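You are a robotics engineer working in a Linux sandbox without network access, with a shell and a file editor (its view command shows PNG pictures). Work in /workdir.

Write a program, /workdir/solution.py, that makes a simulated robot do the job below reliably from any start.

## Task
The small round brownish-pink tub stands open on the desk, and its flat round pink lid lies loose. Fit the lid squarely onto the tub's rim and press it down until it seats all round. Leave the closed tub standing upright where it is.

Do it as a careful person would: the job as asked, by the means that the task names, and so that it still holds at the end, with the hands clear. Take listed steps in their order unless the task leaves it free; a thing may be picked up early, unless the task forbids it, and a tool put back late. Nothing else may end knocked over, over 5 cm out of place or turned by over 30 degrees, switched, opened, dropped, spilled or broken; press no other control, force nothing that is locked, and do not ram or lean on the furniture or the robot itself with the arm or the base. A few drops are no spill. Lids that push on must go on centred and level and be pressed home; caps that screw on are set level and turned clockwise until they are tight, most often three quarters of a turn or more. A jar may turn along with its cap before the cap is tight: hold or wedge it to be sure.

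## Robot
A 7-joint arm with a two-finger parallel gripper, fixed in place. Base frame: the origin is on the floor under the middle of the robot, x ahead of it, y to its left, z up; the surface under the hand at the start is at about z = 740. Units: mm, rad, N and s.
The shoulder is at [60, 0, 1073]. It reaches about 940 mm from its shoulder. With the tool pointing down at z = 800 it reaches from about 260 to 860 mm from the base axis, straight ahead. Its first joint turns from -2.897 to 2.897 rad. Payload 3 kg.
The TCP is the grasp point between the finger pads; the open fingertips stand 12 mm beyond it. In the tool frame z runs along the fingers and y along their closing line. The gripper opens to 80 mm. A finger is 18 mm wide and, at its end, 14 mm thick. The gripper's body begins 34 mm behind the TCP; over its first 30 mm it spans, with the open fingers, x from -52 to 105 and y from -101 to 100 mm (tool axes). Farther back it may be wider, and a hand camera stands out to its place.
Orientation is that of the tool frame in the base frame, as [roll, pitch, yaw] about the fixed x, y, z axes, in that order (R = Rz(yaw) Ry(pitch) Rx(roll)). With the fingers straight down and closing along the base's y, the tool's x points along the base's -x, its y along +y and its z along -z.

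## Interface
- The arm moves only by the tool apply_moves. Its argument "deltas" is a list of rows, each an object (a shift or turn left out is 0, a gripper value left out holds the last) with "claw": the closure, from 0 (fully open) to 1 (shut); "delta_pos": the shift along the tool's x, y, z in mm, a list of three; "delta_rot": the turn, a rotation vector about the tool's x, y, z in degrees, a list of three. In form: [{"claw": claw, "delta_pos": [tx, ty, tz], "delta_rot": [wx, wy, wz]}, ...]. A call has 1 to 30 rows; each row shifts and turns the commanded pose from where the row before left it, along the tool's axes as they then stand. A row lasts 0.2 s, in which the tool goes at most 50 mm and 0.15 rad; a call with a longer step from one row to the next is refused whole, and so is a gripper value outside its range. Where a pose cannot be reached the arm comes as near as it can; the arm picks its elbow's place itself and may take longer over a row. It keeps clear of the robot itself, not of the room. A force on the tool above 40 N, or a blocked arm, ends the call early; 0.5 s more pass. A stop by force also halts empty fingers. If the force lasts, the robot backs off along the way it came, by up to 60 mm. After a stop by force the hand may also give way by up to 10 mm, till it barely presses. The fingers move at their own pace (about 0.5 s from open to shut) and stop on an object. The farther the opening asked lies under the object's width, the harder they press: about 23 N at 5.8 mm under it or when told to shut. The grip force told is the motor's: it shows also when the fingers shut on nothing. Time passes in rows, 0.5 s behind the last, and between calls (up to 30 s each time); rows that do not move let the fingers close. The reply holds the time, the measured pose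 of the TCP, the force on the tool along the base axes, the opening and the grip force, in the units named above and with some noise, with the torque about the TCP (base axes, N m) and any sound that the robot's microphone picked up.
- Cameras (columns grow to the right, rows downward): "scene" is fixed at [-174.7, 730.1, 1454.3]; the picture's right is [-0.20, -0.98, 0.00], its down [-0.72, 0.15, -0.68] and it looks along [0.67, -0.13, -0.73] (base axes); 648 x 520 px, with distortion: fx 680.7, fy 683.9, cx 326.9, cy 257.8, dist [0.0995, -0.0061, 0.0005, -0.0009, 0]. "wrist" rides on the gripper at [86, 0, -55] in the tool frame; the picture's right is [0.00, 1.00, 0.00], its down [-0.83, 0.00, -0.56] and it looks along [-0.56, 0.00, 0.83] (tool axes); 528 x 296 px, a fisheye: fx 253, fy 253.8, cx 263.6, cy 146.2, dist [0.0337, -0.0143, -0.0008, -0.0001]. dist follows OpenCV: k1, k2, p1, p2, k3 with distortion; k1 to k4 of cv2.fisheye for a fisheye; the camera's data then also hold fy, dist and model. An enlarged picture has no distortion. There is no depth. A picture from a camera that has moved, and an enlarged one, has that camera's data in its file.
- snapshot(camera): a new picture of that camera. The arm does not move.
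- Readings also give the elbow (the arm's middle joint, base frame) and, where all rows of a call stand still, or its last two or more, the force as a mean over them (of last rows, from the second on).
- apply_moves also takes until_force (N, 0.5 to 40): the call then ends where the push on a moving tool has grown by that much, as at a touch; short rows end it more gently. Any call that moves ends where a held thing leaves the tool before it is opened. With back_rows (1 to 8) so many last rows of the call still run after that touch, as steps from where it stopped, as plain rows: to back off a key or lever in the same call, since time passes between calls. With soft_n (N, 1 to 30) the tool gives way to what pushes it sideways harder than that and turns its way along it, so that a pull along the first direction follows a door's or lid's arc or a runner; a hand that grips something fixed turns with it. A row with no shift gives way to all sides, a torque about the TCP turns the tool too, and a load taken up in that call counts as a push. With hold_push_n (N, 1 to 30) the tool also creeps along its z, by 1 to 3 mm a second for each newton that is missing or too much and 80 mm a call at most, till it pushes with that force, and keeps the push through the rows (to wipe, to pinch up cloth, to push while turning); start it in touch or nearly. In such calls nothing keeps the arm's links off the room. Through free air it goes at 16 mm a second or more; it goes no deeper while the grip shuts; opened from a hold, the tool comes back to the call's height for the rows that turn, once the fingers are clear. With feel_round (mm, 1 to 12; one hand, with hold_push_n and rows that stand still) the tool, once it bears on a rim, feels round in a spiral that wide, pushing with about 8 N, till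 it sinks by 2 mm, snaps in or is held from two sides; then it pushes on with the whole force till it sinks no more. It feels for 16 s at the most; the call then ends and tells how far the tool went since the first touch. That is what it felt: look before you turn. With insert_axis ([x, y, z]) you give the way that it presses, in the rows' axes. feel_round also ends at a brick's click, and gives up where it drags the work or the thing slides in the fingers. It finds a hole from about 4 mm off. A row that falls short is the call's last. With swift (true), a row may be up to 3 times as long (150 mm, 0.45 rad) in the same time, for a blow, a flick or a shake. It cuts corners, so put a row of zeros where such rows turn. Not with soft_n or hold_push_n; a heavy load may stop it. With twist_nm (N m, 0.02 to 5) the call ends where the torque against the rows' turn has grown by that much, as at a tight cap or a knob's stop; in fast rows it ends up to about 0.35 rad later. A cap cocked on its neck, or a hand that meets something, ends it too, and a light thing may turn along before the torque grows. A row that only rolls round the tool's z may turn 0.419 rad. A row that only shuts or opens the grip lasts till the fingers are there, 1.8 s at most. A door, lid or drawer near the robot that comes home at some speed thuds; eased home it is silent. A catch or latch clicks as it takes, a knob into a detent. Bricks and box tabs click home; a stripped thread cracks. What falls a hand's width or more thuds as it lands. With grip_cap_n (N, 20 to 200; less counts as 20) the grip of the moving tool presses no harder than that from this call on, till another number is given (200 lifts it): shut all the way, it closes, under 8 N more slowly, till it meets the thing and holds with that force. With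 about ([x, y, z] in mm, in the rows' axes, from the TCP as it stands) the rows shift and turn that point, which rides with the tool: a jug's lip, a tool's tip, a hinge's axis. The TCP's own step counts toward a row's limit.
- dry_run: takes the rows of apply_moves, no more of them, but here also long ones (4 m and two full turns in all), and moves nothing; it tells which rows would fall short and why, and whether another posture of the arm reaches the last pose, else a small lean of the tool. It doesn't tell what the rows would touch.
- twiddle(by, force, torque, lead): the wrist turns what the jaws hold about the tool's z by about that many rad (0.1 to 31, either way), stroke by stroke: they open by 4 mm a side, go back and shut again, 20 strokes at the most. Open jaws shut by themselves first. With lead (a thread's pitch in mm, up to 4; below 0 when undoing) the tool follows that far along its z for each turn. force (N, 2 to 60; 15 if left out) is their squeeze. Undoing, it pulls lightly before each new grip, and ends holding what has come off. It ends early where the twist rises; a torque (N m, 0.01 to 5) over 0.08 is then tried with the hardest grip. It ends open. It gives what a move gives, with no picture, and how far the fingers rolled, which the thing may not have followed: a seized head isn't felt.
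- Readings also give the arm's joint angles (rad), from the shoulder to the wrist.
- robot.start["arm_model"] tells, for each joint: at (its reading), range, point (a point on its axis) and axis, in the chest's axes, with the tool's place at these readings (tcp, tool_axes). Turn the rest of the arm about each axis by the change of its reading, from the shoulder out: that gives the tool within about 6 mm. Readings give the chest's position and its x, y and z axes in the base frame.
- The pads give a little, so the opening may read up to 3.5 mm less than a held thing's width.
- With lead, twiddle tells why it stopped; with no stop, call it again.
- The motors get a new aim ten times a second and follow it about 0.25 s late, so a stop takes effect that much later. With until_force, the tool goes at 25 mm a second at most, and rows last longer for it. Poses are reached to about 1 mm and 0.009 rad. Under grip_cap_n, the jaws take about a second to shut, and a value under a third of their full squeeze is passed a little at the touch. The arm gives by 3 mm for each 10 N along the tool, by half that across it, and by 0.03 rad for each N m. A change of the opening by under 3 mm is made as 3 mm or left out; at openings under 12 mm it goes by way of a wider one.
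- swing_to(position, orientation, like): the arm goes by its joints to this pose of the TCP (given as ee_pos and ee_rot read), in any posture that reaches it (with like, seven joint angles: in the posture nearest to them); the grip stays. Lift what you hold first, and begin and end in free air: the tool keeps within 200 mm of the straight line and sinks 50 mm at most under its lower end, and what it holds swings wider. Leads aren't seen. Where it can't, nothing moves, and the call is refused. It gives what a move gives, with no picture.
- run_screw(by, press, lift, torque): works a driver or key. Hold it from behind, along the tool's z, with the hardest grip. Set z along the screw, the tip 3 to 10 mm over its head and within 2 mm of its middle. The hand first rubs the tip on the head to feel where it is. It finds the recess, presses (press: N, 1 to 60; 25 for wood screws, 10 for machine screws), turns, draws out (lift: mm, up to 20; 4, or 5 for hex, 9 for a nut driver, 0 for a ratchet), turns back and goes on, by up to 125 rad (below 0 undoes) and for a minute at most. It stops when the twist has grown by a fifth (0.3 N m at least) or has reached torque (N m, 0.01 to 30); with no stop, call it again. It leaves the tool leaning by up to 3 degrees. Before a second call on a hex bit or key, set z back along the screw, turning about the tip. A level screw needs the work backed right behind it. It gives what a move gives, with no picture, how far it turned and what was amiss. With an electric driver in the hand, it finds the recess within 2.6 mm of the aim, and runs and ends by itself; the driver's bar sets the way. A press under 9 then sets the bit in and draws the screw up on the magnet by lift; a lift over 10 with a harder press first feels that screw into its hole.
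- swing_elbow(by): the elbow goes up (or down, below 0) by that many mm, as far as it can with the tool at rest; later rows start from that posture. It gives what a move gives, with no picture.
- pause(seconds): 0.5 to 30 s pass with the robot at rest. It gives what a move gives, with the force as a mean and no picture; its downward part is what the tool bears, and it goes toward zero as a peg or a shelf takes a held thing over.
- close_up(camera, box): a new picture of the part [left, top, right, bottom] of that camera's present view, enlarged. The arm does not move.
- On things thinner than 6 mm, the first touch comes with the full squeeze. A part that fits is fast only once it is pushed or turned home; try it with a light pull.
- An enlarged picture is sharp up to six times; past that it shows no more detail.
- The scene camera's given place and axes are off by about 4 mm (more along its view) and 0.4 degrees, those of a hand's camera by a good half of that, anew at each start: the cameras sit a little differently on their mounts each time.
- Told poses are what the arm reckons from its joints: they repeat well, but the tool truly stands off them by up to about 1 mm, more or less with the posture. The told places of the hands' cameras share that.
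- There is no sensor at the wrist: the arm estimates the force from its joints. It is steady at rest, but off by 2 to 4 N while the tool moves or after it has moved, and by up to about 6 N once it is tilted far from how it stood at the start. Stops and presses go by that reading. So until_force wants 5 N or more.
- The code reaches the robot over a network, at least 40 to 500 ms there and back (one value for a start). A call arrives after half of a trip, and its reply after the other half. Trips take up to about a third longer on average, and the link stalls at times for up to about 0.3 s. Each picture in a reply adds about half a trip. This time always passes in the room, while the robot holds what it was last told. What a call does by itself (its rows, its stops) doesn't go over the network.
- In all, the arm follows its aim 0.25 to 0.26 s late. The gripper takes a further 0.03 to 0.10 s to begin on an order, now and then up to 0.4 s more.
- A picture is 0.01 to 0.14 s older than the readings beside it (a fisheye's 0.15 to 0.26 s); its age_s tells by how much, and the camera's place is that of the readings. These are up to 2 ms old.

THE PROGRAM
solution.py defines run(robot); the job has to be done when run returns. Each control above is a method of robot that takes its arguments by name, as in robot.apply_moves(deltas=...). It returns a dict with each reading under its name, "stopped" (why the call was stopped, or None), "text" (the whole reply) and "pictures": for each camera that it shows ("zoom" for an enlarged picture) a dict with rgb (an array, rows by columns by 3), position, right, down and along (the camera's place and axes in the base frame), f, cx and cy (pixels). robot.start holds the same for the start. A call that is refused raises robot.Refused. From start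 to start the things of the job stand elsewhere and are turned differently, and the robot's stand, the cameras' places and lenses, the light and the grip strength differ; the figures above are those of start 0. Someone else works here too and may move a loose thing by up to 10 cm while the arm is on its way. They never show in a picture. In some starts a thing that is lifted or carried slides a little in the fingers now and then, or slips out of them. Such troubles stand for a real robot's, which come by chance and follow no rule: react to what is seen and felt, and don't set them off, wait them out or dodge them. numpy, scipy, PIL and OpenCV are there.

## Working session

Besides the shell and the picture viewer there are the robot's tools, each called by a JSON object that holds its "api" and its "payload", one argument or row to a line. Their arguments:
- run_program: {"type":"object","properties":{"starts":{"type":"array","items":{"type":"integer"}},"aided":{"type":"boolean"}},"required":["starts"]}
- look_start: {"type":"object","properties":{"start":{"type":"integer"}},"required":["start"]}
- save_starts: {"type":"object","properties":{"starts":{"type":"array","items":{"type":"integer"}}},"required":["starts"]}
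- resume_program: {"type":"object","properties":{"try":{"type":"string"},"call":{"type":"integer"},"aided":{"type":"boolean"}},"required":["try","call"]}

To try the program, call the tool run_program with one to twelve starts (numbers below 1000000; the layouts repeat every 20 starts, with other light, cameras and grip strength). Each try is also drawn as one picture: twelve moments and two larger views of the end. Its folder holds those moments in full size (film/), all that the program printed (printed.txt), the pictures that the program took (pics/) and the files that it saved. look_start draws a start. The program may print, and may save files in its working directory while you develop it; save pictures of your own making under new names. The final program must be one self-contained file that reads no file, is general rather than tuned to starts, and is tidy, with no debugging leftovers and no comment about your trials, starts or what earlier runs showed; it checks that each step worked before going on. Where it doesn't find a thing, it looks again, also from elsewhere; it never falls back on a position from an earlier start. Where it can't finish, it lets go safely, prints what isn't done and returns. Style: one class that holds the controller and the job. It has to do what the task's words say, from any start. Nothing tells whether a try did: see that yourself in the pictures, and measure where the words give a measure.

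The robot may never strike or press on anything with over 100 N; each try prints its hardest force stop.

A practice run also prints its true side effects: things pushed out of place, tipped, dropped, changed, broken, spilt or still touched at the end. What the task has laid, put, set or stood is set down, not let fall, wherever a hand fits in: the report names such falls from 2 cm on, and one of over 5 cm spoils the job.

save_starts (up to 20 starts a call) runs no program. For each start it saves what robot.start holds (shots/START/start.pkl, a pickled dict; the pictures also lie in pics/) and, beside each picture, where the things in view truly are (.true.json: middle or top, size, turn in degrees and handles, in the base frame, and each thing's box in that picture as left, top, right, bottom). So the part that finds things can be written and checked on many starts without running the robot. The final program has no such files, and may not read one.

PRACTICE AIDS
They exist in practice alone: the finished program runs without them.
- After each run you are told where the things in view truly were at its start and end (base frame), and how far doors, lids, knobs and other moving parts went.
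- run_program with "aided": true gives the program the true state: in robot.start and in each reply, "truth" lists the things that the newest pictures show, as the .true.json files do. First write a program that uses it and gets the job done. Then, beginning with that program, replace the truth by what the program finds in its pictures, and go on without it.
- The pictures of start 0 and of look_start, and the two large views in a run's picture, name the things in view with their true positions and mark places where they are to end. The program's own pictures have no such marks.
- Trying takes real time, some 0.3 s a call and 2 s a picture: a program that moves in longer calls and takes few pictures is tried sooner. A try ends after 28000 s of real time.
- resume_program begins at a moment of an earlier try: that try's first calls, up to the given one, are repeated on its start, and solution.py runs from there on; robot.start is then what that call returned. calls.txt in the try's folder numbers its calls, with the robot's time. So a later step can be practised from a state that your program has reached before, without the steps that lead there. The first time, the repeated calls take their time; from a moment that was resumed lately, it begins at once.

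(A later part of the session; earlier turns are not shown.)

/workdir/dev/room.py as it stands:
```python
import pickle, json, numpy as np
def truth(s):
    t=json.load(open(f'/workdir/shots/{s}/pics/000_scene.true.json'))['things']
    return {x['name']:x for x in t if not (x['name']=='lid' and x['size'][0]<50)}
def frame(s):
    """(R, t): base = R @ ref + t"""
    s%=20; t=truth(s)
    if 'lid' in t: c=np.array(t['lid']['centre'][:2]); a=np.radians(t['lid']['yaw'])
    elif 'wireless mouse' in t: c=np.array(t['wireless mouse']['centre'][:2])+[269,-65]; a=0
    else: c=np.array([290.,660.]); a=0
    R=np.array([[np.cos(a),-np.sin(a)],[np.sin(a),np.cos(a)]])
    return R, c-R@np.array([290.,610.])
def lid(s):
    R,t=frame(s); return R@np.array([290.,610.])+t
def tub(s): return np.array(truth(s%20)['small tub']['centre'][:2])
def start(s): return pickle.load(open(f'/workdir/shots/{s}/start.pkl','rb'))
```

View /workdir/tmp.png

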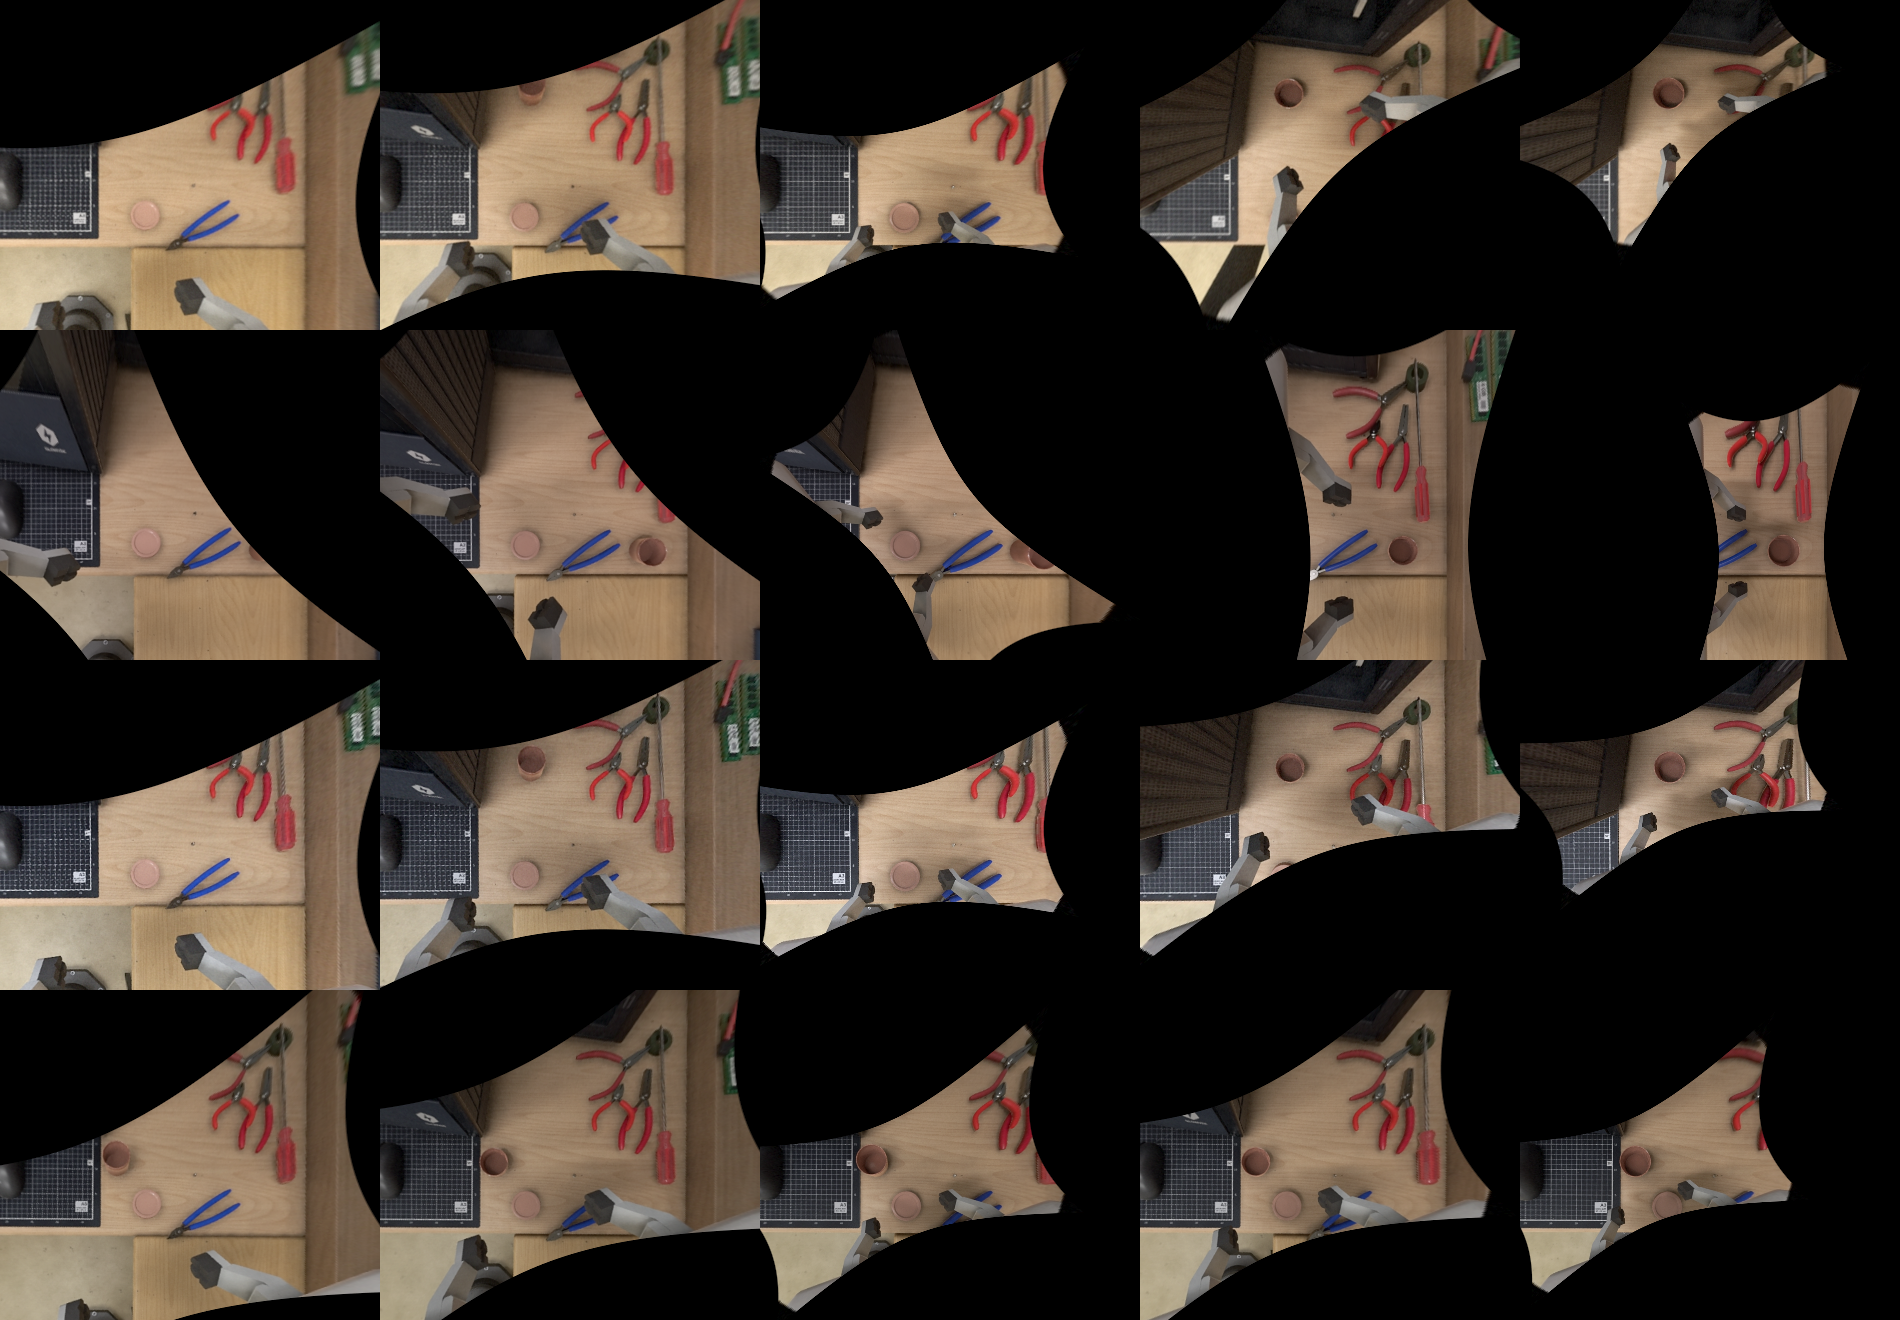

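```bash
cd /workdir/dev && python - <<'E'
import room, numpy as np
for s in (0,11):
    st=room.start(s); m=st['arm_model']; P=np.array(m['point']); print(P.round(0).tolist(), m['tcp'], st['chest position'], m['range'])
    print(np.linalg.norm(P[3]-P[1]),np.linalg.norm(P[5]-P[3]),np.linalg.norm(P[6]-P[5]),np.linalg.norm(np.array(m['tcp'])-P[6]))
print({k:(v if k!='rgb' else v.shape) for k,v in st['pictures']['wrist'].items()})
E
ls ../runs/003_start1/pics ../runs/004_start1/pics; cat ../runs/003_start1/calls.txt | head -8; cat $(ls ../runs/003_start1/pics/*zoom*.json | head -1)
```

```text
[[60.0, 0.0, 0.0], [60.0, 0.0, 0.0], [52.0, -16.0, 316.0], [86.0, 59.0, 320.0], [218.0, 348.0, 89.0], [218.0, 348.0, 89.0], [255.0, 428.0, -18.0]] [255.1, 427.7, -118.3] [0.2, 0.1, 1073.2] [[-2.86234, 2.86234], [-1.72788, 1.72788], [-2.86234, 2.86234], [0.10472, 3.03687], [-2.86234, 2.86234], [-0.57596, 3.12414], [-3.64774, 2.07694]]
326.56279641134876 392.75316675998937 138.60699838031266 100.0
[[60.0, 0.0, 0.0], [60.0, 0.0, 0.0], [-16.0, -59.0, 301.0], [-36.0, 20.0, 312.0], [-71.0, 386.0, 173.0], [-71.0, 386.0, 173.0], [-74.0, 474.0, 66.0]] [-73.5, 473.7, -34.0] [0.2, 0.0, 1073.0] [[-2.86234, 2.86234], [-1.72788, 1.72788], [-2.86234, 2.86234], [0.10472, 3.03687], [-2.86234, 2.86234], [-0.57596, 3.12414], [-3.64774, 2.07694]]
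326.5777855274299 392.80286404251177 138.49122715897926 100.0
{'position': array([-159.4,  474.4, 1095.1]), 'right': array([-7.e-04,  1.e+00,  5.e-04]), 'down': array([8.278e-01, 3.000e-04, 5.610e-01]), 'along': array([ 5.610e-01,  8.000e-04, -8.278e-01]), 'f': 253.0, 'cx': 263.6, 'cy': 146.2, 'fy': 253.8, 'dist': array([ 0.0337, -0.0143, -0.0008, -0.0001]), 'model': 'fisheye', 'age_s': 0.222, 'rgb': (296, 528, 3)}
../runs/003_start1/pics:
000_scene.json
000_scene.png
000_wrist.json
000_wrist.png
003_wrist.json
003_wrist.png
005_zoom.json
005_zoom.png
008_wrist.json
008_wrist.png
009_zoom.json
009_zoom.png
011_scene.json
011_scene.png
012_zoom.json
012_zoom.png
018_wrist.json
018_wrist.png
019_zoom.json
019_zoom.png
020_scene.json
020_scene.png
021_zoom.json
021_zoom.png
023_wrist.json
023_wrist.png
024_zoom.json
024_zoom.png
025_scene.json
025_scene.png
026_zoom.json
026_zoom.png
028_wrist.json
028_wrist.png
029_zoom.json
029_zoom.png
033_wrist.json
033_wrist.png
034_zoom.json
034_zoom.png
035_scene.json
035_scene.png
036_zoom.json
036_zoom.png
051_wrist.json
051_wrist.png
052_zoom.json
052_zoom.png
053_scene.json
053_scene.png
054_zoom.json
054_zoom.png
059_wrist.json
059_wrist.png
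060_zoom.json
060_zoom.png
061_scene.json
061_scene.png
062_zoom.json
062_zoom.png

../runs/004_start1/pics:
052_wrist.json
052_wrist.png
055_wrist.json
055_wrist.png
069_wrist.json
069_wrist.png
1 3.6 s apply_moves
2 5.0 s apply_moves
3 5.5 s snapshot
4 6.2 s close_up
5 7.8 s apply_moves
6 9.5 s apply_moves
7 9.9 s snapshot
8 10.6 s close_up
{"position": [281.7, 629.1, 935.5], "right": [0.9215, 0.3883, 0.0001], "down": [0.3818, -0.9059, -0.1833], "along": [-0.0711, 0.1689, -0.9831], "f": 997.1, "cx": 264.3, "cy": -58.2, "age_s": 0.187}
```

```bash
cd /workdir
python - <<'E'
from PIL import Image
import numpy as np
d='runs/003_start1/pics/'
ims=[Image.open(d+n+'.png').convert('RGB') for n in ('018_wrist','019_zoom','023_wrist','024_zoom','059_wrist','060_zoom')]
W=Image.new('RGB',(528*3,296+400))
for i in range(3):
    W.paste(ims[2*i],(528*i,0)); z=ims[2*i+1]; z.thumbnail((528,400)); W.paste(z,(528*i,296))
W.save('tmp.png')
E
```

```text
(no output)
```

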